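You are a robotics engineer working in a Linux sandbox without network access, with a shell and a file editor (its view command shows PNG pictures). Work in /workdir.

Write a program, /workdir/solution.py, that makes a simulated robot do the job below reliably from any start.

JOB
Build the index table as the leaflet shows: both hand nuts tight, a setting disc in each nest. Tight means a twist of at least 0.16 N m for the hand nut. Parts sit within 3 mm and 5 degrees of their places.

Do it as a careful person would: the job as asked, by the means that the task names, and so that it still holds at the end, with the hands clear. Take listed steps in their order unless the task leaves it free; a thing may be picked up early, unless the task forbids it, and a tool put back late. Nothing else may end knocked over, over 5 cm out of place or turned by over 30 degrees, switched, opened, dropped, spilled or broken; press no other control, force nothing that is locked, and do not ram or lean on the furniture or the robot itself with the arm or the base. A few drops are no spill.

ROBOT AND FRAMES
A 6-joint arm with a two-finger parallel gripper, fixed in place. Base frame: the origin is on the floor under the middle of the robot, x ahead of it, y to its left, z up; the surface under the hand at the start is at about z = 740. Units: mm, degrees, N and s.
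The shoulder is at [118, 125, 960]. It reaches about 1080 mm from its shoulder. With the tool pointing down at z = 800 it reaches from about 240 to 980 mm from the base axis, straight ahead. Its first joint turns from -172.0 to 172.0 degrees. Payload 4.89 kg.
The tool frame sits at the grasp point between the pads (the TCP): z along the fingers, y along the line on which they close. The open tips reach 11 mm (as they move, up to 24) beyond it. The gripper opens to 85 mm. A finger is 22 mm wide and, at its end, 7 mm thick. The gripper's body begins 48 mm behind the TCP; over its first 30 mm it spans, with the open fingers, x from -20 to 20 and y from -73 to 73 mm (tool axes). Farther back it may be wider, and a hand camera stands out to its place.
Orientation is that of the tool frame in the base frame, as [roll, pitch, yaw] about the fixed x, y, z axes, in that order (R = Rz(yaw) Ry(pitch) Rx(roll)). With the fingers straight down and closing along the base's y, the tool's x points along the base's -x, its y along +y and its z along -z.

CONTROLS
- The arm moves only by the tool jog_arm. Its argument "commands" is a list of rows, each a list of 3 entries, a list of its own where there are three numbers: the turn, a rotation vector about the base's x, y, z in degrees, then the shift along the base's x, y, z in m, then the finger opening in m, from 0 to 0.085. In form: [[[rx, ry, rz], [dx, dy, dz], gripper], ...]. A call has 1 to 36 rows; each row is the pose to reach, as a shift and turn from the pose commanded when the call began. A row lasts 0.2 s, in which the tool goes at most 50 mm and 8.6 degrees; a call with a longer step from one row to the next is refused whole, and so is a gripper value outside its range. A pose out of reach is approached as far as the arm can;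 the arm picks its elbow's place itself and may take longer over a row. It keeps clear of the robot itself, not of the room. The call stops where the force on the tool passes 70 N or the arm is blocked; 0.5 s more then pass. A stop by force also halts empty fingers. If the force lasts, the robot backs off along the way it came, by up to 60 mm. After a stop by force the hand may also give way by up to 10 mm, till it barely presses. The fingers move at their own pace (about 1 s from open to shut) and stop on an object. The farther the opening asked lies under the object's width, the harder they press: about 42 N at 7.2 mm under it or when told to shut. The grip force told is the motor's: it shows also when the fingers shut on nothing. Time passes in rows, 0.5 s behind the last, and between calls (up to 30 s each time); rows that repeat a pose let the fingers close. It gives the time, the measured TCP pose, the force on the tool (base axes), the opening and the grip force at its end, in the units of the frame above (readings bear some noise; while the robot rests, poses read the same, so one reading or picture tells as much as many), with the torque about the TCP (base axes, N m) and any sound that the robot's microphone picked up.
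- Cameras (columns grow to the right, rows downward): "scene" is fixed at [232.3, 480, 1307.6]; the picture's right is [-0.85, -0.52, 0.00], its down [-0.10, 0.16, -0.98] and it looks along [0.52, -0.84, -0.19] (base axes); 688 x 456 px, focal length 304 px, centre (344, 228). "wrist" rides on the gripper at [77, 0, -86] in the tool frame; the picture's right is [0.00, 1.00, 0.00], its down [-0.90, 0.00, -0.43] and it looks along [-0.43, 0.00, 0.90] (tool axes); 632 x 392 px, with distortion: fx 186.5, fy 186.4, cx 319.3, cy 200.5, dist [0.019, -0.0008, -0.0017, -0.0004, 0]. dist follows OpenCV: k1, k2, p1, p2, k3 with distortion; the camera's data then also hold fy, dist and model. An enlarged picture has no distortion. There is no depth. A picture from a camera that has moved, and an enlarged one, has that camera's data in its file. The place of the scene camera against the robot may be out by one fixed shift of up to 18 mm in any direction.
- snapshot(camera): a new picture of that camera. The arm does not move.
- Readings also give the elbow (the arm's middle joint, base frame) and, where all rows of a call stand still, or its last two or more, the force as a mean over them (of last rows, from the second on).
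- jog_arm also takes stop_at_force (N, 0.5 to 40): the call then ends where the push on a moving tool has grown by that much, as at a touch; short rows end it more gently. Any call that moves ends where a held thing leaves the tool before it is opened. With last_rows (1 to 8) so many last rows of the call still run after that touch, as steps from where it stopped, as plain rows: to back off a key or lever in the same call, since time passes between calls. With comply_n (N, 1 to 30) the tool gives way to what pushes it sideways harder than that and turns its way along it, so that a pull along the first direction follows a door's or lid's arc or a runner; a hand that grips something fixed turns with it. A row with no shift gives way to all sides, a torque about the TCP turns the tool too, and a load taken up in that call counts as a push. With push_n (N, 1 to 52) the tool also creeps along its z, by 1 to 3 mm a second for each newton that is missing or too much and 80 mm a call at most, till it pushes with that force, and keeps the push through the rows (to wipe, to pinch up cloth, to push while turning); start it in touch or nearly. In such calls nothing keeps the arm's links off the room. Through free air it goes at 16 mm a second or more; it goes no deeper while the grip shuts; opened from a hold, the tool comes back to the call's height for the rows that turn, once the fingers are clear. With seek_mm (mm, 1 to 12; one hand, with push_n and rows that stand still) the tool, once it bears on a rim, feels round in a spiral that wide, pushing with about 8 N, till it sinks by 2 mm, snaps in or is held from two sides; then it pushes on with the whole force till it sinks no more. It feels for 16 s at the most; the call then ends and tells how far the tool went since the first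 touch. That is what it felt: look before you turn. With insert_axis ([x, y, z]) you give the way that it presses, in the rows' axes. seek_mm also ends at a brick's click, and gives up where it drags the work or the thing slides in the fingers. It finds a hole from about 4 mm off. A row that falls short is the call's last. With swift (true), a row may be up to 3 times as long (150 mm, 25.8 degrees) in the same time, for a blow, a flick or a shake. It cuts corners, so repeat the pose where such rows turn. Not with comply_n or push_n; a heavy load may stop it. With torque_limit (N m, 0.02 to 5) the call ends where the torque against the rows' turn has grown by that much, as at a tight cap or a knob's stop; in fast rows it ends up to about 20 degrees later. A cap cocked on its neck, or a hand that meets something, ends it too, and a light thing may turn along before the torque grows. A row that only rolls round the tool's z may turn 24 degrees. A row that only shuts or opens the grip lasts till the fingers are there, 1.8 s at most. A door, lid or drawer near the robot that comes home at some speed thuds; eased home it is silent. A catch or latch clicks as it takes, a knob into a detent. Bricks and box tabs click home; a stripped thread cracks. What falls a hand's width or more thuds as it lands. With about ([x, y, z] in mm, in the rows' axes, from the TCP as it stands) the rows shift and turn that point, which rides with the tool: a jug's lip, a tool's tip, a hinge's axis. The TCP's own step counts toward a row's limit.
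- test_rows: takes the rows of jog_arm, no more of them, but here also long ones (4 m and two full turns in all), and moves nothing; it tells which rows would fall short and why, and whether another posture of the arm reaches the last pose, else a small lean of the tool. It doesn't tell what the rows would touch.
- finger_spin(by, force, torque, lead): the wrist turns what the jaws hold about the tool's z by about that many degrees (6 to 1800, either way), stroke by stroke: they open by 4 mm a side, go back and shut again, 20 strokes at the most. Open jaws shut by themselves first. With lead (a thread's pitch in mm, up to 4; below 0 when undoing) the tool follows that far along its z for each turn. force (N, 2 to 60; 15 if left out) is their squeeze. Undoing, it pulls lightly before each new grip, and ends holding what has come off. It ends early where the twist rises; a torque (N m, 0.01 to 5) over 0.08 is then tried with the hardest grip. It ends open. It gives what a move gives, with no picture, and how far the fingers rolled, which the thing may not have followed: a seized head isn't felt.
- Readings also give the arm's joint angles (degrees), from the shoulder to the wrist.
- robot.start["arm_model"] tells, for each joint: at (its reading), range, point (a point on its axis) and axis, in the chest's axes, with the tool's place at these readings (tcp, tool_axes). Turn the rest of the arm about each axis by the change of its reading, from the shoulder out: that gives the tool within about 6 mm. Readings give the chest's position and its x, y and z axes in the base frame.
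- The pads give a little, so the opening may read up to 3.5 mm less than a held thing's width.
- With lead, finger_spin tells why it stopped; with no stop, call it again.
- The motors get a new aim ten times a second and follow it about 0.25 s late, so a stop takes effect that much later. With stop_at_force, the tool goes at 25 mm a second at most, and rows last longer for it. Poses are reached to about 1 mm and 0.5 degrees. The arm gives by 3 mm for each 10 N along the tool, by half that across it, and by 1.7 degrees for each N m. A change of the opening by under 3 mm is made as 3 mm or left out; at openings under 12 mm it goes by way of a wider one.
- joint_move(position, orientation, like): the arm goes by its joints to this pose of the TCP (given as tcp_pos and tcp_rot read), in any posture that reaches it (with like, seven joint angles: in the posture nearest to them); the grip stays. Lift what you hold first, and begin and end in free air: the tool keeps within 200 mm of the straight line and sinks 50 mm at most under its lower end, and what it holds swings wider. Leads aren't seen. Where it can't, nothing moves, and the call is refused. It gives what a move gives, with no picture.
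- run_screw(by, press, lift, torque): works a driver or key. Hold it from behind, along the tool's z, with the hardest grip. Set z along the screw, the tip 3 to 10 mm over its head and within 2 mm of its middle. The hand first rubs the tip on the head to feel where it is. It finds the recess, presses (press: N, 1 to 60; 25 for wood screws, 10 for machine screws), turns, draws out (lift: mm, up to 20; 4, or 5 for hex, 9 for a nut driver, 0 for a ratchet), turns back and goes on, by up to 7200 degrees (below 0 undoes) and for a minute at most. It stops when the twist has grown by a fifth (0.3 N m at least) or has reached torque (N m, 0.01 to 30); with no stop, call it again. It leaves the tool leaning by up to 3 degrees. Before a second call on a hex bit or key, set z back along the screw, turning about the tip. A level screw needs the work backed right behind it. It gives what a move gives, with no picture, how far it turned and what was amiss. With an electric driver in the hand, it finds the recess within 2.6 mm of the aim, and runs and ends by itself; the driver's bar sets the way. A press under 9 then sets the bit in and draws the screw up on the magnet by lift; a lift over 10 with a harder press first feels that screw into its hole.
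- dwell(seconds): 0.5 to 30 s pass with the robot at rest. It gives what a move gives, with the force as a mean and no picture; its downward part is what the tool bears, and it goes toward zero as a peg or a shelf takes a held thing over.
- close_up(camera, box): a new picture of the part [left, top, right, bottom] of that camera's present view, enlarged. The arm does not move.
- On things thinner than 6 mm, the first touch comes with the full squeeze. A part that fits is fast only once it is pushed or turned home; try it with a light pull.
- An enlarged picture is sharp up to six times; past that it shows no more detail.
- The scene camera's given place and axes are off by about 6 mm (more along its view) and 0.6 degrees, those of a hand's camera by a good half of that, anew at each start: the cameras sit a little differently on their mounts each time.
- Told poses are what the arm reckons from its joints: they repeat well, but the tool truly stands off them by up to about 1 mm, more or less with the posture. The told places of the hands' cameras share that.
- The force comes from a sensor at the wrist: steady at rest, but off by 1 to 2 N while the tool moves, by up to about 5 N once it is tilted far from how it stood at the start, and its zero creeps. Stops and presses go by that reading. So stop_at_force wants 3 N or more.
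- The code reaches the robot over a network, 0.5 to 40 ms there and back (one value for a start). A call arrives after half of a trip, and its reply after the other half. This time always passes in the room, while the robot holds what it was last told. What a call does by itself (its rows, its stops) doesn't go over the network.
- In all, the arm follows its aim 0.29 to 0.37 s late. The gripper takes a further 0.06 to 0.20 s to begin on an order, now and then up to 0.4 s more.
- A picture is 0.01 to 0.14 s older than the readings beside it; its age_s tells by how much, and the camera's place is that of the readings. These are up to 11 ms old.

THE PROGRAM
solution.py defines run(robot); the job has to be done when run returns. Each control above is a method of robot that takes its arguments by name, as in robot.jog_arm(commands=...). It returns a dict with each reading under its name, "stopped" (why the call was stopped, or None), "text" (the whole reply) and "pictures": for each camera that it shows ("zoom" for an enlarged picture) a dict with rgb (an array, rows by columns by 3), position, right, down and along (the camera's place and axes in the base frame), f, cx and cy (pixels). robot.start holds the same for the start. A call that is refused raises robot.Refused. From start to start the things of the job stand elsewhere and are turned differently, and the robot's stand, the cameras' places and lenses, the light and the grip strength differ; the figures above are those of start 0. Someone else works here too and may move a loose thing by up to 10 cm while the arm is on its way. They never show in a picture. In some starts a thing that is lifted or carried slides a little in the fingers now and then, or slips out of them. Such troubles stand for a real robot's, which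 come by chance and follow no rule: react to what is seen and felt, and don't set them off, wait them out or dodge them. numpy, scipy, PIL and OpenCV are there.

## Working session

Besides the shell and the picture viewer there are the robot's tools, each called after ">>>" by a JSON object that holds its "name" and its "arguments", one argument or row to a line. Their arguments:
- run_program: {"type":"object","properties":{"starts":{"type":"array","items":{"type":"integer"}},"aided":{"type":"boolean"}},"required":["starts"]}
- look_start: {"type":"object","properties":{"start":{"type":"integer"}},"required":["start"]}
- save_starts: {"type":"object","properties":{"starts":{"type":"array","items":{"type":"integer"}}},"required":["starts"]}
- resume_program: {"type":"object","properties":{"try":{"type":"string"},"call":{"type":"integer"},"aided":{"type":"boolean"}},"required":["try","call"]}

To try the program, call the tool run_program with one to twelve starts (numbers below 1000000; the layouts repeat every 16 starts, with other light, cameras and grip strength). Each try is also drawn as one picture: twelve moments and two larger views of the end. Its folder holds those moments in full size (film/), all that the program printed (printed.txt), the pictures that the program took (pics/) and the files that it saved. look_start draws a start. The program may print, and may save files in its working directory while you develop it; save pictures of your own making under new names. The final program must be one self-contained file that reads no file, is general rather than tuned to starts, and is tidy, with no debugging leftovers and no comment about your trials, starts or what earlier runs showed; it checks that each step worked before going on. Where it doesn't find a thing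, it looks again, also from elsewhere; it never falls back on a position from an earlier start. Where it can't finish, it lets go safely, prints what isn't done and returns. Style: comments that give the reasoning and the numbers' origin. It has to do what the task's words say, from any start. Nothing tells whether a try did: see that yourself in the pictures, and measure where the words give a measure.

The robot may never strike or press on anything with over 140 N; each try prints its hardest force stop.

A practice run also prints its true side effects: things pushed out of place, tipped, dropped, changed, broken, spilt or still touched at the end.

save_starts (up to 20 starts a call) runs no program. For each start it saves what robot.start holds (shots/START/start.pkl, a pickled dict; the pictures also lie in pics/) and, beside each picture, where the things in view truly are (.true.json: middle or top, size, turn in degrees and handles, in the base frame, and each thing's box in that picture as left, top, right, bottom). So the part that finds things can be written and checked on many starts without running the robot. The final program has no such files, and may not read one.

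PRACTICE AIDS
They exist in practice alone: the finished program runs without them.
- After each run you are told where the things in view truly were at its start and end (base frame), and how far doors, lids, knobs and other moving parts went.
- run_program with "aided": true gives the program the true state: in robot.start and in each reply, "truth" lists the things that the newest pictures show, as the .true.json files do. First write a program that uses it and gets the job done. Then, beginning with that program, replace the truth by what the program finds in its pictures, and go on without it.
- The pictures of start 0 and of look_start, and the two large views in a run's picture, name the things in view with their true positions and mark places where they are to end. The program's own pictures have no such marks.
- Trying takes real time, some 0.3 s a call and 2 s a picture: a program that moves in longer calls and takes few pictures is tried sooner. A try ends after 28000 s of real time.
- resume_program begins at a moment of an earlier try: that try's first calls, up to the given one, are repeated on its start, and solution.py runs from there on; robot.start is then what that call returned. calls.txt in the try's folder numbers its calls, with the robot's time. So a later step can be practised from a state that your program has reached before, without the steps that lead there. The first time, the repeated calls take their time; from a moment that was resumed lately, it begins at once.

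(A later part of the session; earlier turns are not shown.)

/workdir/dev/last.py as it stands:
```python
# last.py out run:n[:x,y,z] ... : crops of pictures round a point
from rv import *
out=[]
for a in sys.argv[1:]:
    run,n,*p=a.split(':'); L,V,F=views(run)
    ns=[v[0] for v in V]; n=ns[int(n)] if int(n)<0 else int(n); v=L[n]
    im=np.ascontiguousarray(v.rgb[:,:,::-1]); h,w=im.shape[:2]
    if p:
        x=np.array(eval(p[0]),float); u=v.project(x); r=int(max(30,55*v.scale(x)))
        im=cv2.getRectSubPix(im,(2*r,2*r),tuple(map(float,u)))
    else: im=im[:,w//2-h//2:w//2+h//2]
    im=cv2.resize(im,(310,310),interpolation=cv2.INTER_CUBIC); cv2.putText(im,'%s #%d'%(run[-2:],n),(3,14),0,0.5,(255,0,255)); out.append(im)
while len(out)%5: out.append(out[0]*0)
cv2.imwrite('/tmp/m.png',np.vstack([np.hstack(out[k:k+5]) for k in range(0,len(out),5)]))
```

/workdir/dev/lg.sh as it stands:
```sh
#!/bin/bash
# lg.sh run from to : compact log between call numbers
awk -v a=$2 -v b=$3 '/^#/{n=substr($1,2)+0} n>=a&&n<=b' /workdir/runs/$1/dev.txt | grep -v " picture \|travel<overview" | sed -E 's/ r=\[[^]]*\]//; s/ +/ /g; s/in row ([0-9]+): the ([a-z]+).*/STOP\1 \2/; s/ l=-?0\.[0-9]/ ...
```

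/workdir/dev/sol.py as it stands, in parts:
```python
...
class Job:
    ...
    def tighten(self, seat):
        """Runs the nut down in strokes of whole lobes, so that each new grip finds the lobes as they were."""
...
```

```bash
cd /workdir && dev/lg.sh 032_start22 338 450 180 | grep -v "travel<hunt"; cat dev/t10.py dev/t11.py dev/t12.py dev/rv.py
```

```text
#338 reach_for<pick n=6 p=[ 699.3 -362.3 764.4] y=142.5 e=[-0.4 0. 0.4] F=[-0.2, 0.4, 0.8] T=[-0.06, -0.05, 0.03] w=74.4 
 locate pick disc nest q=0.81 x [ 699.18 -362.27 740.86 0. 0. 0. ] d [-0.48 0.06 0. 0. ]
#340 set_opening<grasp n=1 p=[ 699.2 -362.2 764.6] y=142.5 e=[-0.3 0.1 0.4] F=[-0.3, -0.3, 0.7] T=[0.03, -0.07, 0.02] w=56.8 
#341 travel<carry n=10 p=[ 569.3 -484.6 880.8] y=118.0 e=[-0.2 0.3 -0.3] F=[0.0, 0.7, 0.2] T=[-0.08, -0.02, 0.01] w=70.4 
>>> disc nest 1: injected drop at 63 mm
#342 set_opening<let_go n=1 p=[ 569.7 -484.3 880.8] y=118.0 e=[ 0.3 0.5 -0.2] F=[-0.3, 0.7, 0.3] T=[-0.08, -0.07, 0.01] w=70.4 
#343 rise<let_go n=1 p=[ 569.4 -484.4 911.2] y=118.0 e=[-0.1 0.2 0.3] F=[-0.3, 0.5, 0.0] T=[-0.08, -0.07, -0.01] w=70.4 
 stock missing [] [('setting disc', 181.0, -866.0), ('setting disc', 156.0, -730.0), ('disc nest', 843.0, -400.0), ('disc nest', 757.0, -78.0), ('disc nest', 822.0, -307.0), ('sett
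#352 travel<pick n=20 p=[ 665.8 -380.2 828.9] y=105.9 e=[ 0.4 -0.1 0. ] F=[0.1, 0.9, 0.4] T=[-0.15, -0.01, 0.01] w=85.2 
#353 travel<pick n=14 p=[ 668.4 -430.7 812. ] y=22.5 e=[-0.4 -0.3 0.1] F=[-0.1, 1.3, 0.5] T=[-0.18, -0.05, 0.01] w=85.2 
 locate sight disc nest q=0.17 x [ 663.18 -431.12 740.86 0. 0. 0. ] d [-5.63 -0.77 0. 0. ]
 locate sight disc nest q=0.35 x [ 664.91 -430.46 740.86 0. 0. 0. ] d [-3.9 -0.11 0. 0. ]
>>> disc nest 1: the disc nest isn't where it was
#355 set_opening<let_go n=1 p=[ 668.4 -430.7 812.1] y=22.6 e=[-0.3 -0.2 0.2] F=[0.0, 1.2, 0.8] T=[-0.18, -0.03, 0.01] w=85.2 
#356 rise<let_go n=3 p=[ 668.5 -430.5 911.2] y=22.6 e=[-0.1 0.1 0.3] F=[-0.1, 0.7, -0.2] T=[-0.11, -0.05, 0.01] w=85.2 
 stock missing ['disc nest'] [('setting disc', 156.0, -730.0), ('setting disc', 181.0, -866.0), ('disc nest', 843.0, -400.0), ('disc nest', 822.0, -307.0), ('disc nest', 758.0, -79
>>> hunt #367 at [ 669. -430.] best 0.51 flipped [ 666. -430. 9. 0. -5. 9.]
>>> hunt #375 at [ 541. -512.] best 0.65 flipped [ 665. -431. 8. 0. -10. 16.]
#381 travel<stand_up n=11 p=[ 664.6 -430.6 820.6] y=0.0 e=[-0.2 0. 0.4] F=[-0.6, -0.1, 0.0] T=[-0.02, -0.11, 0.03] w=85.2 
 locate sight disc nest q=0.62 x [ 662.95 -431.91 749.23 0. -10.16 16.22] d [-1.83 -1.28 0. 0. ]
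 locate sight disc nest q=0.41 x [ 663.13 -431.37 749.23 0. -10.16 16.22] d [-1.65 -0.74 0. 0. ]
#383 travel<turn_over n=10 p=[ 670.7 -428. 817.9] y=22.5 l=-38.0 e=[-0.3 0.1 -0.1] F=[-1.1, 2.9, 1.7] T=[-0.35, -0.29, 0.3] w=72.4 
#384 reach_for<turn_over n=10 p=[ 671.2 -427.9 772.8] y=22.5 l=-38.0 e=[ 0.2 0.2 -0.2] F=[-1.1, 2.7, 2.3] T=[-0.29, -0.33, 0.31] w=72.4 
#385 set_opening<grasp n=1 p=[ 671.3 -427.9 772.7] y=22.5 l=-37.9 e=[ 0.2 0.1 -0.2] F=[-1.0, 2.1, 1.8] T=[-0.25, -0.31, 0.26] w=57.6 
#386 turn_over<stand_up n=3 p=[ 671. -427.9 818.1] y=22.5 l=-38.0 e=[-0. 0.2 0.1] F=[-1.1, 2.8, 0.6] T=[-0.33, -0.24, 0.29] w=57.6 
#387 travel<carry n=17 p=[ 653.6 -269.9 819.1] y=7.5 l=54.0 e=[-0.1 -0.3 0. ] F=[2.5, -1.4, -0.6] T=[0.19, 0.19, 0.17] w=57.6 
#388 set_down<turn_over n=11 p=[ 654. -269.6 774.6] y=7.5 l=54.0 e=[0.3 0. 2.5] F=[2.5, -2.0, 0.3] T=[0.23, 0.16, 0.22] w=57.6 STOP11 force
#389 set_opening<release n=1 p=[ 654. -269.6 774.6] y=7.4 l=54.0 e=[0. 0. 0.] F=[2.6, -1.7, -0.2] T=[0.22, 0.2, 0.2] w=68.4 
#390 turn_over<stand_up n=5 p=[ 653.6 -269.6 819.4] y=7.4 l=54.0 e=[-0.4 0. -0.2] F=[2.1, -1.9, -0.8] T=[0.23, 0.08, 0.2] w=68.4 
#391 travel<stand_up n=12 p=[ 670.2 -267.7 852.7] y=7.4 e=[-0.1 -0.2 -0.1] F=[-0.3, 0.3, -0.7] T=[-0.07, -0.07, 0.01] w=85.2 
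 locate sight disc nest q=0.11 x [ 679.11 -264.27 740.86 9.03 0. 0. ] d [8.82 3.27 0. 1.59]
>>> disc nest 1: the disc nest isn't where it was
#393 set_opening<let_go n=1 p=[ 670.2 -267.7 852.7] y=7.5 e=[-0.1 -0.1 -0.1] F=[-0.3, 0.2, -0.2] T=[-0.06, -0.08, 0.0] w=85.2 
#394 rise<let_go n=2 p=[ 670. -267.5 911. ] y=7.5 e=[-0.2 0.1 0.1] F=[-0.3, 0.1, -0.4] T=[-0.01, -0.05, 0.02] w=85.2 
 stock missing [] [('setting disc', 181.0, -867.0), ('setting disc', 157.0, -730.0), ('disc nest', 843.0, -399.0), ('disc nest', 757.0, -78.0), ('disc nest', 822.0, -307.0), ('disc
#404 travel<pick n=33 p=[ 700.2 -271.1 811.4] y=150.0 e=[ 0.4 0.4 -0.5] F=[-0.1, 0.1, -0.1] T=[-0.04, -0.07, 0.0] w=85.2 
 locate sight disc nest q=0.44 x [ 700.01 -271.07 740.86 0. 0. 0. ] d [0.25 0.47 0. 0. ]
 locate sight disc nest q=0.76 x [ 699.9 -270.96 740.86 0. 0. 0. ] d [0.14 0.58 0. 0. ]
#406 travel<stand_up n=24 p=[ 700.3 -271.1 812.1] y=0.0 e=[ 0.4 -0.1 0.2] F=[-0.3, 0.6, -0.1] T=[-0.09, -0.09, 0.02] w=85.2 
 locate sight disc nest q=0.77 x [ 700.44 -271.2 740.86 0. 0. 0. ] d [ 0.54 -0.24 0. 0. ]
 locate sight disc nest q=0.43 x [ 700.27 -271.24 740.86 0. 0. 0. ] d [ 0.36 -0.28 0. 0. ]
#408 travel<turn_over n=21 p=[ 694.7 -268.9 811.2] y=143.2 l=-34.5 e=[-0.4 0.1 0.6] F=[1.5, 0.1, 0.6] T=[0.05, 0.18, -0.08] w=72.4 
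#409 travel<turn_over n=5 p=[ 694.5 -268.6 810.7] y=157.5 l=-38.0 e=[-0.1 0.2 0.1] F=[1.9, -0.6, 0.2] T=[0.11, 0.21, -0.04] w=72.4 
#410 reach_for<turn_over n=11 p=[ 694.7 -268.8 765.7] y=157.5 l=-38.0 e=[ 0.1 -0. 0.1] F=[1.9, -0.9, 0.4] T=[0.15, 0.23, 0.02] w=72.4 
#411 set_opening<grasp n=1 p=[ 694.6 -268.6 766. ] y=157.5 l=-38.0 e=[-0. 0.2 0.4] F=[1.9, -0.6, 0.8] T=[0.11, 0.29, -0.02] w=55.6 
#412 turn_over<stand_up n=3 p=[ 694.9 -268.3 810.8] y=157.5 l=-38.0 e=[0.3 0.5 0.2] F=[1.9, -0.7, -0.5] T=[0.13, 0.19, -0.03] w=55.6 
#413 travel<carry n=17 p=[ 686.7 -265.7 818.7] y=-172.5 l=54.0 e=[-0.1 -0.4 -0.3] F=[-1.3, 3.3, 2.5] T=[-0.34, -0.47, 0.46] w=55.6 
#414 set_down<turn_over n=11 p=[ 687. -266. 773.6] y=-172.5 l=54.0 e=[ 0.2 -0.7 1.6] F=[-1.6, 3.1, 6.6] T=[-0.38, -0.31, 0.45] w=55.6 
#415 set_opening<release n=1 p=[ 687. -265.1 772.3] y=-172.6 l=54.0 e=[ 0.1 0.4 -0.3] F=[-1.0, 2.8, 2.6] T=[-0.31, -0.4, 0.41] w=69.2 
#416 turn_over<stand_up n=5 p=[ 686.7 -265.8 817. ] y=-172.6 l=54.0 e=[-0.2 -0.4 -0.5] F=[-1.1, 3.2, 1.8] T=[-0.35, -0.29, 0.42] w=69.2 
#417 travel<stand_up n=12 p=[ 669.9 -268. 852.5] y=-172.6 e=[-0.2 0.2 -0.3] F=[0.2, 0.6, -0.1] T=[-0.09, 0.0, 0.0] w=85.2 
 locate sight disc nest q=0.28 x [ 686.66 -267.17 740.86 -174.7 0. 0. ] d [16.55 1.06 0. -2.08]
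>>> disc nest 1: the disc nest isn't where it was
#419 set_opening<let_go n=1 p=[ 669.9 -268. 852.4] y=-172.7 e=[-0.1 0.1 -0.3] F=[0.2, 0.2, -0.2] T=[-0.03, 0.0, 0.0] w=85.2 
#420 rise<let_go n=2 p=[ 669.8 -267.9 910.9] y=-172.7 e=[-0.2 0.2 0. ] F=[0.0, -0.1, -0.1] T=[0.0, -0.04, 0.0] w=85.2 
 stock missing [] [('setting disc', 181.0, -866.0), ('setting disc', 156.0, -730.0), ('disc nest', 843.0, -400.0), ('disc nest', 758.0, -78.0), ('disc nest', 822.0, -307.0), ('disc
#429 travel<pick n=33 p=[ 698.7 -269.6 811.7] y=150.0 e=[ 0.3 0.3 -0.2] F=[0.0, 0.1, -0.2] T=[-0.02, -0.04, 0.0] w=85.2 
 locate sight disc nest q=0.79 x [ 698.99 -268.88 740.86 0. 0. 0. ] d [0.56 1.03 0. 0. ]
 locate sight disc nest q=0.45 x [ 697.04 -268.07 740.86 0. 0. 0. ] d [-1.39 1.85 0. 0. ]
#431 pick<put_on n=4 p=[ 699.3 -268.8 788.3] y=150.0 e=[ 0.3 0.1 -0.2] F=[0.5, 0.2, 0.4] T=[-0.03, 0.04, 0.02] w=74.0 
#432 reach_for<pick n=6 p=[ 699.2 -268.7 763.8] y=150.0 e=[ 0.2 0.2 -0.2] F=[0.1, 0.7, 0.9] T=[-0.1, -0.02, 0.04] w=74.0 
 locate pick disc nest q=0.79 x [ 698.92 -268.65 740.86 0. 0. 0. ] d [-0.06 0.24 0. 0. ]
#434 set_opening<grasp n=1 p=[ 699.4 -268.6 764.3] y=150.0 e=[0.3 0.2 0.4] F=[0.1, 0.1, 0.7] T=[-0.04, -0.01, 0.03] w=56.8 
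#435 travel<carry n=19 p=[ 540.9 -512.9 850.8] y=120.0 e=[ 0.1 -0.4 -0.5] F=[0.3, 0.6, 0.1] T=[-0.11, 0.01, 0.02] w=56.8 
 fit check_work assembly q=0.90 x [ 502. -497.82 740.86 223.11 0. 0. ] d [-0.24 -0.03 0. -0. 0. 0. ]
 locate check_grip disc nest q=0.77 x [ 541.05 -512.39 827.36 -30.1 -0.04 -0.14] d [0.29 0.19 0. 0. ]
 refine check_grip disc nest q=0.79 x [ 541.13 -512.42 827.35 -30.1 -0.09 -0.4 ] d [ 0.08 -0.03 -0. 0. -0.05 -0.26]
#438 thread_on<put_on n=2 p=[ 541.1 -512.8 840.2] y=120.0 e=[ 0.4 -0.3 -0.1] F=[-0.1, 0.4, 0.0] T=[-0.06, -0.03, 0.03] w=56.8 
#439 lower<thread_on n=3 p=[ 540.4 -513.1 828.8] y=120.0 e=[-0.5 -0.5 1.9] F=[0.6, -0.2, 4.7] T=[0.05, -0.01, 0.01] w=56.8 
#440 set_opening<release n=1 p=[ 540.5 -513.1 826.7] y=119.9 e=[ 0.1 0. -2.1] F=[-0.1, 0.8, 0.6] T=[-0.11, -0.03, 0.03] w=68.4 
#441 inspect<put_on n=2 p=[ 540.1 -512.3 876.8] y=119.9 e=[-0.3 0.8 -1.1] F=[0.1, 0.3, 0.1] T=[-0.04, -0.02, -0.02] w=68.4 
#442 inspect<put_on n=3 p=[ 540.2 -512.3 877. ] y=119.9 e=[-0.1 0.5 -0.5] F=[0.2, 0.5, -0.1] T=[-0.07, 0.0, -0.02] w=85.2 
 locate inspect disc nest q=0.84 x [ 540.69 -512.51 805.86 0. 0. 0. ] d [ 0.16 -0.33 0. 0. ]
 refine inspect disc nest q=0.83 x [ 540.78 -512.64 805.65 0. -0.18 -0.15] d [ 0.09 -0.13 -0.21 0. -0.18 -0.15]
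#444 travel<pick n=16 p=[ 842.9 -399.4 811.1] y=142.5 e=[-0.1 0.4 -0.8] F=[-0.2, 0.7, -0.2] T=[-0.15, -0.05, 0.02] w=85.2 
 locate sight disc nest q=0.80 x [ 843.37 -399.46 740.86 0. 0. 0. ] d [0.4 0.35 0. 0. ]
 locate sight disc nest q=0.50 x [ 841.84 -398.03 740.86 0. 0. 0. ] d [-1.13 1.78 0. 0. ]
#446 pick<put_on n=4 p=[ 843.2 -399.5 788.5] y=142.5 e=[-0.2 -0. -0. ] F=[0.4, 0.4, 0.8] T=[-0.07, 0.04, 0.03] w=74.4 
#447 reach_for<pick n=6 p=[ 843.3 -399.4 763.7] y=142.5 e=[-0.1 0.1 -0.3] F=[0.1, 0.5, 0.6] T=[-0.06, -0.02, 0.03] w=74.4 
 locate pick disc nest q=0.81 x [ 843.27 -399.54 740.86 0. 0. 0. ] d [-0.09 -0.08 0. 0. ]
#449 set_opening<grasp n=1 p=[ 843.4 -399.3 764.1] y=142.5 e=[0.1 0.1 0.2] F=[0.7, 0.6, 3.2] T=[-0.09, 0.04, 0.04] w=56.8 
#450 travel<carry n=21 p=[ 594.6 -462.7 850.9] y=172.6 e=[ 0.4 -0.7 -0.2] F=[0.1, 0.8, 0.1] T=[-0.11, -0.02, 0.04] w=56.8 
from rv import *
import sol
def way(k): return 'up' if not k.turned else 'flipped' if k.turned.turned else 'side'
def hunts(run):
    L,V,F=views(run); out=[]
    for ns,kn,mid,seat,tt,tz,bed,things in pickle.load(open('/workdir/runs/%s/hunts.pkl'%run,'rb')):
        b=Bench.__new__(Bench); b.bed=Thing(BED,bed); b.table=tz; b.built=[]; b.refuted=[]; b.loose=[Thing(KINDS[n],p) for n,p in things]
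        out.append((ns,b,L,KINDS[kn],mid,seat,tt))
    return out
if __name__=='__main__':
    ims=[]
    for run,n0,true in (('028_start33',432,(747,-444)),('028_start37',345,(325,-835))):
        ns,b,L,kind,mid,seat,tt=[h for h in hunts(run) if h[0][0]==n0][0]; vs=[L[n] for n in ns]; k=kind.on_side; tz=b.table; res=[]
        for yaw in np.arange(0,360,10):
            sh=grid(10,1.25); sc=sum(v.match(*Thing(k,level([*true,tz],yaw)).edges(),sh,2.5,()) for v in vs); res.append((sc.max(),yaw,sh[sc.argmax()]))
        res.sort(key=lambda r:-r[0]); print(res[:4]); s,yaw,sh=res[0]
        x,q=fit(vs,k,level(np.r_[true,tz]+sh,yaw),[5,5,5,5,0,0],(3,3,2,2,1.2,.8,.5,.35,.35)); print(q,x,[colour_miss(v,Thing(k,x),tt) for v in vs])
        print([(way(w),g[:4]) for w,g in b.fallen_guesses(vs,k,mid,tt) if apart(g,np.array(true))<15])
        for v in vs:
            u=v.project(x[:3]+[0,0,16]); r=int(28*v.scale(x[:3])); im=cv2.resize(cv2.getRectSubPix(np.ascontiguousarray(v.rgb[:,:,::-1]),(2*r,2*r),tuple(map(float,u))),(260,260),interpolation=cv2.INTER_CUBIC)
            for p in (v.project(Thing(k,x).edges()[0])-u)*130/r+130: cv2.circle(im,tuple(int(c) for c in p),1,(0,255,0),-1)
            ims.append(im)
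    cv2.imwrite('/tmp/m.png',np.hstack(ims))
from t10 import *
import time,re,sol
f0=sol.fit; HH=[]
def fit2(views,kind,*a):
    x,q=f0(views,kind,*a); HH.append((q,kind,x)); return x,q
sol.fit=fit2
for run in sys.argv[1:]:
    H=hunts(run); L,V,F=views(run); close=[f for f in F if f[1]=='hand nut'][1::2]
    for (ns,b,L,kind,mid,seat,tt),c in zip(H,close):
        vs=[L[n] for n in ns]; b.strays=[mid]; HH.clear()
        t0=time.time(); s,t=b.identify(vs,kind,mid,seat,tt)
        rest=[(q-8*min(colour_miss(v,Thing(k,x),tt) for v in vs)-0.12*(tilt(x)>0)-.15*(k is NUT.reverse),way(k),x[:4].round()) for q,k,x in HH if (apart(x,t.pose)>20 or abs(wrap(x[3]-t.pose[3]))>60) and b.possible(Thing(k,x))]
        print(run,ns[0],round(s,2),way(t.kind),t.pose.round(1),'laid',c[2][[0,1,3]].round(),'%.0fs'%(time.time()-t0),'next',max(rest,key=lambda r:r[0]))
        p,q=locate(L[c[0]],t.kind,level(np.r_[t.pose[:2],b.table],t.pose[3]),20,np.arange(-24,25,3)); print('     close',round(q,2),(p-t.pose)[[0,1,3]].round(1))
from t10 import *
import time,re,sol
f0=sol.fit; HH=[]
def fit2(views,kind,*a):
    x,q=f0(views,kind,*a); HH.append((q,kind,x)); return x,q
sol.fit=fit2
run='031_start38'
for ns,b,L,kind,mid,seat,tt in [h for h in hunts(run) if h[0][0] in (236,260,292)]:
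    vs=[L[n] for n in ns]; b.strays=[mid]; HH.clear()
    t0=time.time(); s,t=b.identify(vs,kind,mid,seat,tt); print(ns,round(s,2),way(t.kind),t.pose,tilt(t.pose),'%.0fs'%(time.time()-t0),t.at(10.5*UP),b.floating(t))
    for q,k,x in sorted(HH,key=lambda h:-h[0])[:4]: print('    %.2f'%q,way(k),x,'%.0f'%tilt(x),[round(float(colour_miss(v,Thing(k,x),tt)),3) for v in vs])
"""Load views of a run."""
import pickle, json, glob, sys, numpy as np, cv2
sys.path.insert(0,'/workdir/dev')
from sol import *
np.set_printoptions(precision=2, suppress=True, linewidth=200)
def views(run):
    d='/workdir/runs/'+run
    V,F=pickle.load(open(d+'/views.pkl','rb'))
    files=sorted(glob.glob(d+'/pics/*_zoom.png'),key=lambda f:int(f.split('/')[-1].split('_')[0]))
    assert len(files)==len(V),(len(files),len(V))
    class L(dict):
        def __missing__(s,n):
            k=[v[0] for v in V].index(n); f=files[k]; j=json.load(open(f[:-3]+'json'))
            j['rgb']=cv2.imread(f)[:,:,::-1].copy()
            s[n]=View(j,*V[k][2:5],np.r_[V[k][5],0,0][:8]); s[n].who=V[k][1]; return s[n]
    return L(),V,F
KINDS={k.name:k for k in (*PARTS,BED)}
def draw(v,things,solids=(),col=(0,255,0)):
    im=np.ascontiguousarray(v.rgb[:,:,::-1]).copy()
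    for t in things:
        p,_=t.edges(); s=v.sees(p,[*solids,*t.solids()])
        for u in v.project(p[s]): cv2.circle(im,(int(round(u[0]*8)),int(round(u[1]*8))),10,col,-1,cv2.LINE_AA,3)
    return im
```

```bash
cd /workdir && dev/lg.sh 032_start20 200 335 170 | grep -v "set_opening" | awk '{print $1,$2,$3,$7,$8,$(NF-7),$(NF-6),$(NF-5),$(NF-4),$(NF-3),$(NF-2),$(NF-1),$NF}' | cut -c1-110 | awk 'NR%2==1 || /STOP/'; for r in runs/032_start*; do echo $r $(grep -c "pull_tight" $r/dev.txt) $(grep -c "torque" $r/dev.txt); done
```

```text
#200 pull_tight<tighten n=3 858. ] -0.] F=[0.0, -0.4, -0.3] T=[0.03, 0.01, 0.1] w=31.6
#202 pull_tight<tighten n=3 858. ] -0.] F=[-0.5, -1.0, 0.3] T=[0.13, -0.04, 0.12] w=31.6
#205 tighten<put_on n=4 858.2] y=-88.4 0.2] F=[-0.2, -0.1, 0.4] T=[0.02, -0.03, 0.0] w=44.9
#208 tighten<put_on n=5 858.4] y=166.4 -0.8, -0.1] T=[0.09, -0.01, -0.3] w=31.6 STOP2 torque
#210 pull_tight<tighten n=3 858.4] y=-95.6 ] F=[-0.3, -0.4, 0.5] T=[0.07, -0.02, 0.12] w=31.6
#212 pull_tight<tighten n=3 858.4] y=-101.1 ] F=[-0.7, -0.4, 0.0] T=[0.04, -0.07, 0.12] w=31.6
#214 pull_tight<tighten n=3 858.4] y=-106.8 ] F=[0.7, -0.9, -0.4] T=[0.13, 0.12, 0.12] w=31.6
#216 pull_tight<tighten n=3 858.3] y=-112.7 -0.1] F=[0.1, -0.4, 0.4] T=[0.03, 0.18, 0.13] w=31.6
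#218 pull_tight<tighten n=3 858.3] y=-118.6 ] F=[0.6, -1.0, 0.3] T=[0.27, 0.14, 0.15] w=31.6
#220 pull_tight<tighten n=3 858.3] y=-124.6 -0.] F=[0.3, -0.6, -0.5] T=[0.06, 0.06, 0.17] w=31.6
#222 pull_tight<tighten n=3 858.3] y=-130.7 ] F=[0.8, -1.2, 0.4] T=[0.33, 0.22, 0.12] w=31.6
#224 pull_tight<tighten n=3 858.2] y=-136.7 -0.1] F=[-0.2, -1.0, 0.5] T=[0.32, 0.06, 0.13] w=31.6
#226 pull_tight<tighten n=3 858.2] y=-142.6 -0.] F=[0.0, -0.9, 0.4] T=[0.12, 0.01, 0.16] w=31.6
#228 pull_tight<tighten n=3 858.2] y=-148.6 -0.] F=[0.2, -0.8, 0.1] T=[0.09, 0.05, 0.14] w=31.6
#231 tighten<put_on n=1 858.1] y=-103.8 -0.1] F=[0.3, 0.3, -0.4] T=[-0.04, 0.03, -0.01] w=44.9
#233 tighten<put_on n=6 858.1] y=121.0 0.9, 0.7] T=[-0.03, 0.07, -0.49] w=31.6 STOP2 torque
#234 pull_tight<tighten n=3 858.1] y=-109.0 ] F=[0.0, 0.4, 0.4] T=[-0.07, 0.05, 0.11] w=31.6
#236 pull_tight<tighten n=3 858.1] y=-113.0 ] F=[-1.0, -0.7, 0.1] T=[0.14, -0.11, 0.14] w=31.6
#238 pull_tight<tighten n=3 858.1] y=-119.0 ] F=[0.0, 0.0, 0.7] T=[0.01, 0.02, 0.15] w=31.6
#240 pull_tight<tighten n=3 858.1] y=-125.0 ] F=[0.0, -0.1, 0.2] T=[0.04, 0.01, 0.15] w=31.6
#242 pull_tight<tighten n=3 858. ] -0.1] F=[-0.3, 0.1, 0.2] T=[0.01, -0.03, 0.19] w=31.6
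#244 pull_tight<tighten n=3 858. ] ] F=[-0.2, -0.2, 0.2] T=[0.05, -0.02, 0.15] w=31.6
#246 pull_tight<tighten n=3 858. ] ] F=[0.3, -0.4, 0.4] T=[0.03, 0.0, 0.17] w=32.0
#248 pull_tight<tighten n=3 858. ] ] F=[-0.2, -0.7, -0.5] T=[0.1, -0.02, 0.18] w=32.0
#250 pull_tight<tighten n=3 857.9] y=-154.9 -0.1] F=[0.7, -0.8, 0.3] T=[0.11, 0.08, 0.18] w=32.0
#252 pull_tight<tighten n=3 857.9] y=-160.9 ] F=[-0.1, -0.2, 0.4] T=[0.01, -0.04, 0.19] w=32.0
#255 tighten<put_on n=2 858. ] 0.1] F=[-0.1, 0.5, 0.5] T=[-0.08, 0.0, 0.0] w=44.9
#258 tighten<put_on n=6 857.9] y=105.7 0.2, 0.2] T=[0.01, 0.02, -0.64] w=31.6 STOP2 torque
#260 pull_tight<tighten n=3 857.9] y=-125.1 0.] F=[-0.3, 0.2, 0.9] T=[0.0, -0.02, 0.16] w=31.6
#262 pull_tight<tighten n=3 857.9] y=-131.0 ] F=[-0.8, 0.4, -0.4] T=[-0.05, -0.1, 0.2] w=31.6
#264 pull_tight<tighten n=3 857.8] y=-137.0 -0.1] F=[0.4, -1.3, 0.2] T=[0.14, 0.06, 0.19] w=32.0
#266 pull_tight<tighten n=3 857.8] y=-143.0 ] F=[-0.1, -0.1, 0.3] T=[0.0, -0.04, 0.21] w=32.0
#268 pull_tight<tighten n=3 857.8] y=-148.9 ] F=[0.6, -0.1, -0.4] T=[0.01, 0.05, 0.22] w=32.0
#270 pull_tight<tighten n=3 857.7] y=-154.9 -0.1] F=[0.4, -0.2, 0.0] T=[0.03, -0.01, 0.21] w=32.0
#272 pull_tight<tighten n=3 857.7] y=-161.0 ] F=[-0.2, 0.6, -0.3] T=[-0.21, 0.06, 0.21] w=32.4
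#274 pull_tight<tighten n=3 857.7] y=-167.0 ] F=[0.3, -0.1, 0.8] T=[0.01, 0.03, 0.19] w=32.4
#276 pull_tight<tighten n=3 857.6] y=-173.1 -0.1] F=[0.5, -0.9, -0.2] T=[0.11, 0.08, 0.22] w=32.4
#278 pull_tight<tighten n=3 857.6] y=-179.1 ] F=[-0.3, -0.1, -0.1] T=[0.03, 0.07, 0.18] w=32.4
#281 tighten<put_on n=1 857.9] y=-89.3 0.3] F=[-0.3, -0.6, 0.2] T=[0.08, -0.04, 0.0] w=45.2
#283 tighten<put_on n=5 858. ] -0.8, 0.4] T=[0.07, -0.09, -0.48] w=32.4 STOP2 torque
#284 pull_tight<tighten n=3 857.9] y=-93.9 -0.1] F=[-0.2, 0.0, -0.7] T=[0.01, 0.01, 0.18] w=32.4
#286 pull_tight<tighten n=3 857.9] y=-99.0 -0.] F=[0.1, -0.4, 0.6] T=[0.06, 0.05, 0.16] w=32.4
#288 pull_tight<tighten n=3 857.9] y=-104.6 ] F=[-1.0, -0.3, 0.2] T=[0.03, -0.1, 0.14] w=32.0
#290 pull_tight<tighten n=3 857.9] y=-110.4 ] F=[-0.6, -0.3, 0.3] T=[0.02, -0.07, 0.23] w=31.6
#292 pull_tight<tighten n=3 858. ] 0.1] F=[-0.2, 0.0, -0.5] T=[0.02, 0.0, 0.2] w=31.6
#294 pull_tight<tighten n=3 857.9] y=-122.3 -0.1] F=[-0.4, -0.1, 0.3] T=[0.03, -0.05, 0.12] w=32.0
#296 pull_tight<tighten n=3 857.7] y=-128.5 -0.2] F=[0.2, -0.8, 0.0] T=[0.1, 0.03, 0.02] w=32.0
#298 pull_tight<tighten n=3 857.7] y=-134.6 -0.1] F=[-0.2, -0.9, 0.1] T=[0.1, -0.03, 0.04] w=32.0
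#300 pull_tight<tighten n=3 857.7] y=-140.7 ] F=[-0.3, -0.8, -0.1] T=[0.12, -0.02, 0.02] w=31.6
#302 pull_tight<tighten n=3 857.7] y=-146.6 ] F=[0.8, -3.5, 0.7] T=[0.45, 0.06, 0.04] w=31.6
#305 tighten<put_on n=2 858.1] y=-104.6 0.4] F=[-0.3, -0.7, 0.0] T=[0.09, -0.04, 0.0] w=44.9
#308 tighten<put_on n=6 857.6] y=120.4 -0.3] F=[-0.7, 0.2, 4.9] T=[0.06, -0.05, 0.04] w=32.4
#311 tighten<put_on n=6 855.5] y=120.2 -0.3] F=[-0.2, -0.1, 0.1] T=[-0.01, -0.03, 0.01] w=45.2
#313 tighten<put_on n=1 856.4] y=-104.7 -0.7] F=[0.0, -0.2, 0.0] T=[0.02, 0.0, 0.01] w=45.2
#316 tighten<put_on n=6 855.8] y=-14.7 0.8] F=[1.0, 0.2, 3.5] T=[0.07, 0.16, 0.03] w=32.4
#319 tighten<put_on n=6 854.3] y=-104.6 -0.5] F=[-0.2, 0.1, -0.1] T=[-0.02, -0.03, 0.01] w=45.2
#322 tighten<put_on n=6 854.7] y=120.4 -0.7] F=[-1.1, 0.2, 4.3] T=[0.11, 0.04, 0.04] w=32.4
#325 tighten<put_on n=6 853.7] y=120.3 -0.1] F=[0.2, -0.3, -0.4] T=[0.04, 0.03, 0.01] w=45.2
#327 tighten<put_on n=1 853.7] y=-104.7 -0.9] F=[0.5, 0.2, -0.1] T=[-0.05, 0.08, 0.0] w=45.2
#330 tighten<put_on n=6 852.7] y=-14.8 0.1] F=[-0.6, 2.1, 4.2] T=[-0.3, 0.03, 0.04] w=32.4
#333 tighten<put_on n=6 851.1] y=-104.7 -0.1] F=[0.0, -0.4, 0.0] T=[0.04, 0.01, 0.0] w=45.2
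runs/032_start16 10 2
runs/032_start18 11 2
runs/032_start19 2 1
runs/032_start20 107 7
runs/032_start21 10 2
runs/032_start22 8 2
```

```bash
cd /workdir/dev && python3 last.py 032_start20:140:506,-542,790 032_start20:147 032_start20:357 032_start20:359 032_start20:366 032_start20:374 032_start20:378 032_start16:464:502,-661,757 032_start16:466:502,-661,757 032_start16:468:502,-661,757
```

```text
(no output)
```

View /tmp/m.png

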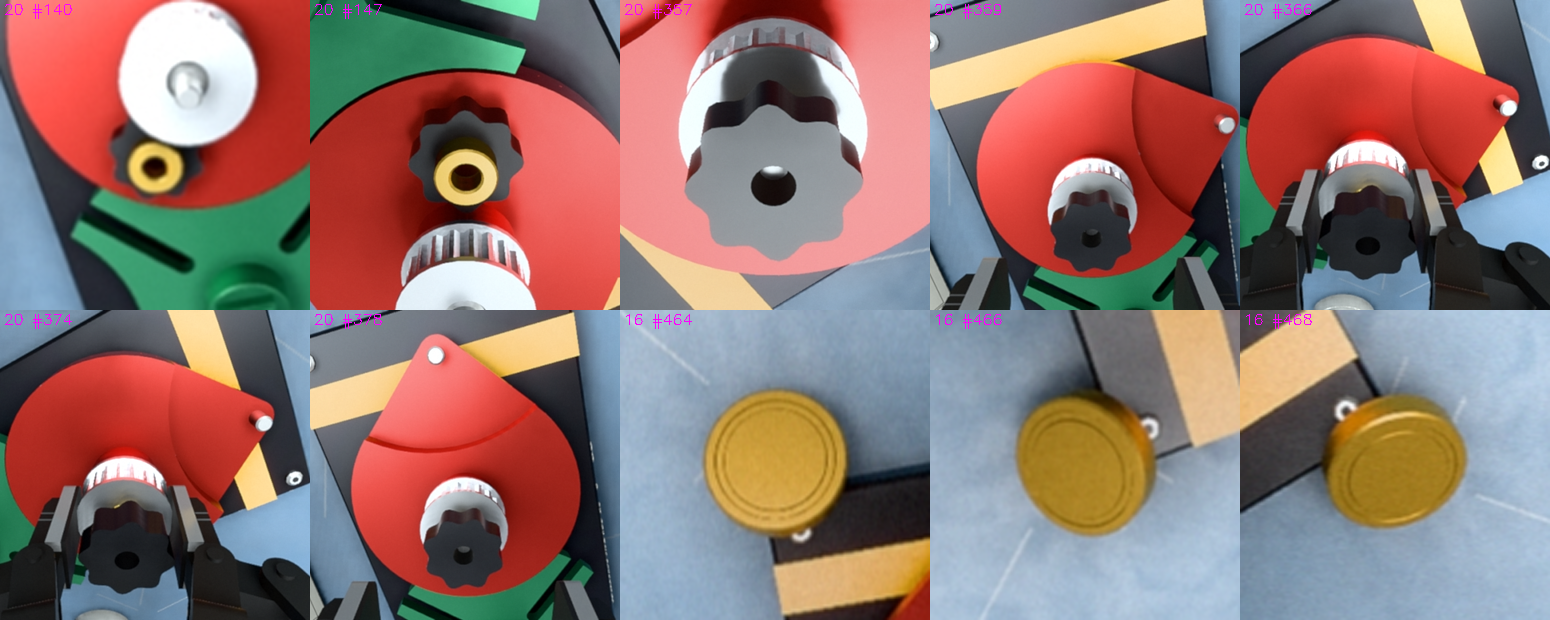

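```bash
cd /workdir && grep -l "crack" runs/*/dev.txt; grep -h "crack" runs/*/dev.txt | head; for r in runs/0*/; do [ -f $r/dev.txt ] && echo $(basename $r) $(grep -c "pull_tight" $r/dev.txt) $(grep -c "tighten.*torque" $r/dev.txt); done | awk '$2>14 || $3>2' | tr '\n' ';'; echo; ls runs/032_start20; grep -n "^#29[2-7] " runs/032_start20/dev.txt | cut -c1-260; grep -n "^#17[5-9] \|^#18[0-4] " runs/032_start20/dev.txt | cut -c1-260; sed -n 290,298p runs/032_start20/calls.txt | cut -c1-300
```

```text
016_start6 16 2;032_start20 107 7;
calls.txt
dev.txt
film
film.png
hunts.pkl
map138.png
map20.png
map29.png
map423.png
pics
printed.txt
solution.py
views.pkl
354:#292 t=477.2 pull_tight<tighten n=3 p=[ 470.3 -552.9  858. ] y=-116.3 l=-0.2 e=[0.2 0.2 0.1] r=[0. 0. 0.] F=[-0.2, 0.0, -0.5] T=[0.02, 0.0, 0.2] w=31.6  
355:#293 t=478.5 pull_tight<tighten n=3 p=[ 470.3 -552.9  858. ] y=-119.3 l=-0.2 e=[0.1 0.1 0.1] r=[0. 0. 0.] F=[0.5, 0.0, 0.5] T=[0.01, 0.09, 0.2] w=31.6  
356:#294 t=479.8 pull_tight<tighten n=3 p=[ 470.3 -552.8  857.9] y=-122.3 l=-0.2 e=[ 0.1  0.2 -0.1] r=[-0.1 -0.1 -0.2] F=[-0.4, -0.1, 0.3] T=[0.03, -0.05, 0.12] w=32.0  
357:#295 t=481.1 pull_tight<tighten n=3 p=[ 470.4 -552.8  857.8] y=-125.4 l=-0.2 e=[ 0.2  0.1 -0.1] r=[-0.1 -0.  -0.3] F=[-0.3, 0.0, 0.3] T=[-0.02, -0.05, 0.02] w=32.0  
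358:#296 t=482.4 pull_tight<tighten n=3 p=[ 470.4 -552.8  857.7] y=-128.5 l=-0.2 e=[ 0.1  0.1 -0.2] r=[ 0.  -0.  -0.2] F=[0.2, -0.8, 0.0] T=[0.1, 0.03, 0.02] w=32.0  
359:#297 t=483.7 pull_tight<tighten n=3 p=[ 470.4 -552.8  857.7] y=-131.6 l=-0.2 e=[ 0.1  0.  -0.1] r=[ 0.1  0.1 -0.1] F=[-0.8, -0.2, 0.5] T=[0.02, -0.1, 0.03] w=32.0  
237:#175 t=326.9 thread_on<put_on n=2 p=[ 470.7 -552.6  867.3] y=115.7 l=0.0 e=[-0.   0.4  0.1] r=[-0.1 -0.3 -0.1] F=[-0.7, -0.5, 0.3] T=[0.07, -0.09, 0.02] w=32.4  
238:#176 t=328.2 lower<thread_on n=5 p=[ 470.6 -552.9  858.8] y=115.6 l=-0.1 e=[-0.1 -0.1 10.7] r=[-0.1 -0.1 -0. ] F=[0.3, -0.3, 1.7] T=[-0.06, 0.02, 0.02] w=32.0 in row 5: the force on the tool changed by as much a 
239:#177 t=330.3 tighten<put_on n=6 p=[ 470.3 -552.5  858.3] y=-19.4 l=-0.2 e=[-0.3  0.4 -0.5] r=[-0.1  0.  -0. ] F=[-0.4, 1.1, 5.3] T=[0.06, 0.02, 0.11] w=32.0  
240:#178 t=332.0 set_opening<tighten n=1 p=[ 470.6 -552.9  857. ] y=-19.4 l=-0.2 e=[0.  0.  0.3] r=[-0.1  0.  -0.1] F=[0.0, -0.5, 0.3] T=[0.07, 0.01, 0.03] w=44.9  
241:#179 t=333.9 tighten<put_on n=6 p=[ 470.6 -552.6  857. ] y=115.6 l=-0.2 e=[0.  0.3 0.2] r=[ 0.1 -0.2 -0.2] F=[0.1, 0.0, 0.6] T=[0.0, 0.0, 0.02] w=44.9  
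242:#180 t=335.8 tighten<put_on n=6 p=[ 470.8 -552.7  857.2] y=-109.5 l=-0.2 e=[0.2 0.1 0.3] r=[-0.   0.   0.2] F=[0.1, -0.6, 0.1] T=[0.09, 0.02, 0.0] w=44.9  
243:#181 t=336.7 tighten<put_on n=1 p=[ 471.  -552.9  858.1] y=-109.4 l=-0.2 e=[ 0.4  0.  -0.2] r=[-0.  0.  0.] F=[0.0, -0.5, -0.1] T=[0.08, 0.01, 0.01] w=44.9  
244:#182 t=338.2 set_opening<tighten n=1 p=[ 470.7 -552.8  858.2] y=-109.4 l=-0.2 e=[-0.   0.1 -0. ] r=[0.  0.1 0. ] F=[-1.0, -0.1, 0.2] T=[0.11, 0.11, -0.01] w=32.0  
245:#183 t=339.1 tighten<put_on n=6 p=[ 470.6 -552.9  858.1] y=115.6 l=-0.2 e=[-0.1 -0.  -0.1] r=[  0.1  -0.  124.6] F=[-1.0, -0.6, 0.6] T=[0.08, -0.08, -0.07] w=32.0 in row 2: the torque grew by the amount asked; the c 
246:#184 t=340.4 pull_tight<tighten n=3 p=[ 470.6 -552.9  858.1] y=-122.8 l=-0.2 e=[0. 0. 0.] r=[0.1 0.1 1.3] F=[-0.2, -0.6, -0.1] T=[0.07, -0.01, 0.07] w=32.0  
290 474.6 s jog_arm
291 475.9 s jog_arm
292 477.2 s jog_arm
293 478.5 s jog_arm
294 479.8 s jog_arm
295 481.1 s jog_arm
296 482.4 s jog_arm
297 483.7 s jog_arm
298 485.0 s jog_arm
```

```bash
cd /workdir && for r in runs/0{19,2[0-9],3[0-2]}_*/; do [ -f $r/dev.txt ] || continue; echo -n "$(basename $r): "; grep -E "^#.*(lower<thread_on|tighten<put_on|pull_tight)" $r/dev.txt | awk '/lower<thread_on/{n=0; z0=$0; next} {n++} /tighten<put_on/ && n==1{match($0,/T=\[[^]]*\]/); t=substr($0,RSTART,RLENGTH); match(z0,/e=\[[^]]*\]/); e=substr(z0,RSTART,RLENGTH); split(t,a,","); printf "%s first%s | ", e, a[3]}'; echo; done | sed -E 's/ +/ /g' | head -70
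```

```text
019_start17: e=[-0. 0.1 10.6] first 0.0] | e=[ 0.4 0. 10.4] first 0.01] | 
019_start23: 
019_start24: e=[ 0. -0.5 10.4] first -0.01] | e=[ 0.5 -0.2 10.1] first -0.01] | 
019_start25: e=[ 0.1 -0.5 10.5] first -0.03] | e=[ 0.4 0. 10.6] first -0.03] | 
019_start26: e=[ 0.2 -0.1 10.8] first 0.01] | e=[-0.3 -0.5 10.6] first -0.01] | 
019_start27: e=[ 0.3 -0. 10.4] first -0.01] | e=[-0. 0.5 10.5] first 0.0] | 
019_start28: e=[ 0.1 0.7 10.6] first 0.02] | e=[ 0.9 0.3 10.5] first -0.01] | 
019_start29: e=[-0. -0.2 10.3] first -0.01] | e=[ 0.1 0.2 10.5] first -0.02] | 
019_start30: e=[-0.4 -0.6 10.7] first -0.02] | e=[ 1. -0. 10.1] first 0.0] | 
019_start31: 
021_start23: e=[-0.1 -0.2 10.4] first 0.04] | e=[-0.1 -0.6 10.3] first 0.02] | 
021_start25: e=[-0.5 0. 10.9] first 0.03] | e=[-0.1 -0.4 10.3] first 0.01] | 
021_start30: e=[-0. -0.7 10.4] first 0.04] | e=[ 0.1 -0.3 10.9] first 0.04] | 
021_start31: e=[-0.2 -0.4 10.5] first 0.03] | e=[-0.4 -0.1 10.6] first 0.04] | 
022_start0: 
022_start2: 
023_start32: 
023_start33: e=[-0.5 -0. 10.7] first 0.04] | e=[-0. -0.4 10.5] first 0.04] | 
023_start34: 
023_start35: 
023_start36: 
023_start37: 
023_start38: e=[ 0.2 -0.4 10.5] first 0.02] | e=[ 0.6 -0.1 10.6] first 0.02] | 
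023_start39: 
024_start32: 
027_start32: e=[-0.3 -0.2 10.3] first 0.04] | e=[ 0.1 -0.3 9.9] first 0.04] | 
027_start34: e=[ 0.1 -0.5 10.6] first 0.04] | e=[-0.2 0.1 10.8] first 0.04] | 
027_start35: e=[ 0.5 0.2 10.2] first 0.04] | e=[ 0.1 0.1 10.6] first 0.05] | 
027_start36: e=[ 0.1 -0.1 10.7] first 0.03] | e=[ 0.2 -0.1 10.6] first 0.04] | 
028_start33: e=[-0.6 -0.3 10.5] first 0.04] | 
028_start37: e=[-0.1 -0.6 10.5] first 0.03] | 
028_start38: e=[ 0.1 -0.7 10. ] first 0.02] | 
028_start39: e=[-0.5 -0.1 10.4] first 0.02] | 
029_start33: e=[-0.3 -0. 10.2] first 0.04] | e=[ 0.2 -0.4 9.9] first 0.03] | 
029_start37: e=[-0.1 -0.3 11.1] first 0.05] | 
029_start38: e=[ 0.2 -0.7 10.3] first 0.02] | e=[ 0.3 0. 10.3] first -0.03] | 
029_start39: e=[-0.4 -0.2 10.5] first 0.04] | e=[ 0.4 -0.4 10.6] first 0.03] | 
030_start32: 
030_start37: 
030_start38: 
031_start32: e=[-0.4 -0.2 10.4] first 0.05] | 
031_start37: e=[-0.1 -0.7 10.1] first 0.05] | e=[ 0.2 -0.1 10.3] first 0.05] | 
031_start38: e=[ 0.1 -0.6 10.5] first 0.03] | 
032_start16: e=[-0.1 -0.2 10.3] first 0.03] | e=[ 0.3 -0.4 10.2] first 0.04] | 
032_start18: e=[ 0.1 -0.5 10.5] first 0.06] | e=[ 0.2 -0.2 10.6] first 0.05] | 
032_start19: e=[ 0.2 -0.2 9.9] first 0.02] | 
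032_start20: e=[-0.1 -0.1 10.7] first 0.11] | e=[ 1. 0.1 10.9] first 0.06] | 
032_start21: e=[ 0. -0.2 10.7] first 0.04] | e=[ 0.4 -0. 11. ] first 0.03] | 
032_start22: e=[-0.5 -0.2 10.3] first 0.06] | e=[-0.1 -0.3 10.1] first 0.06] | 
```

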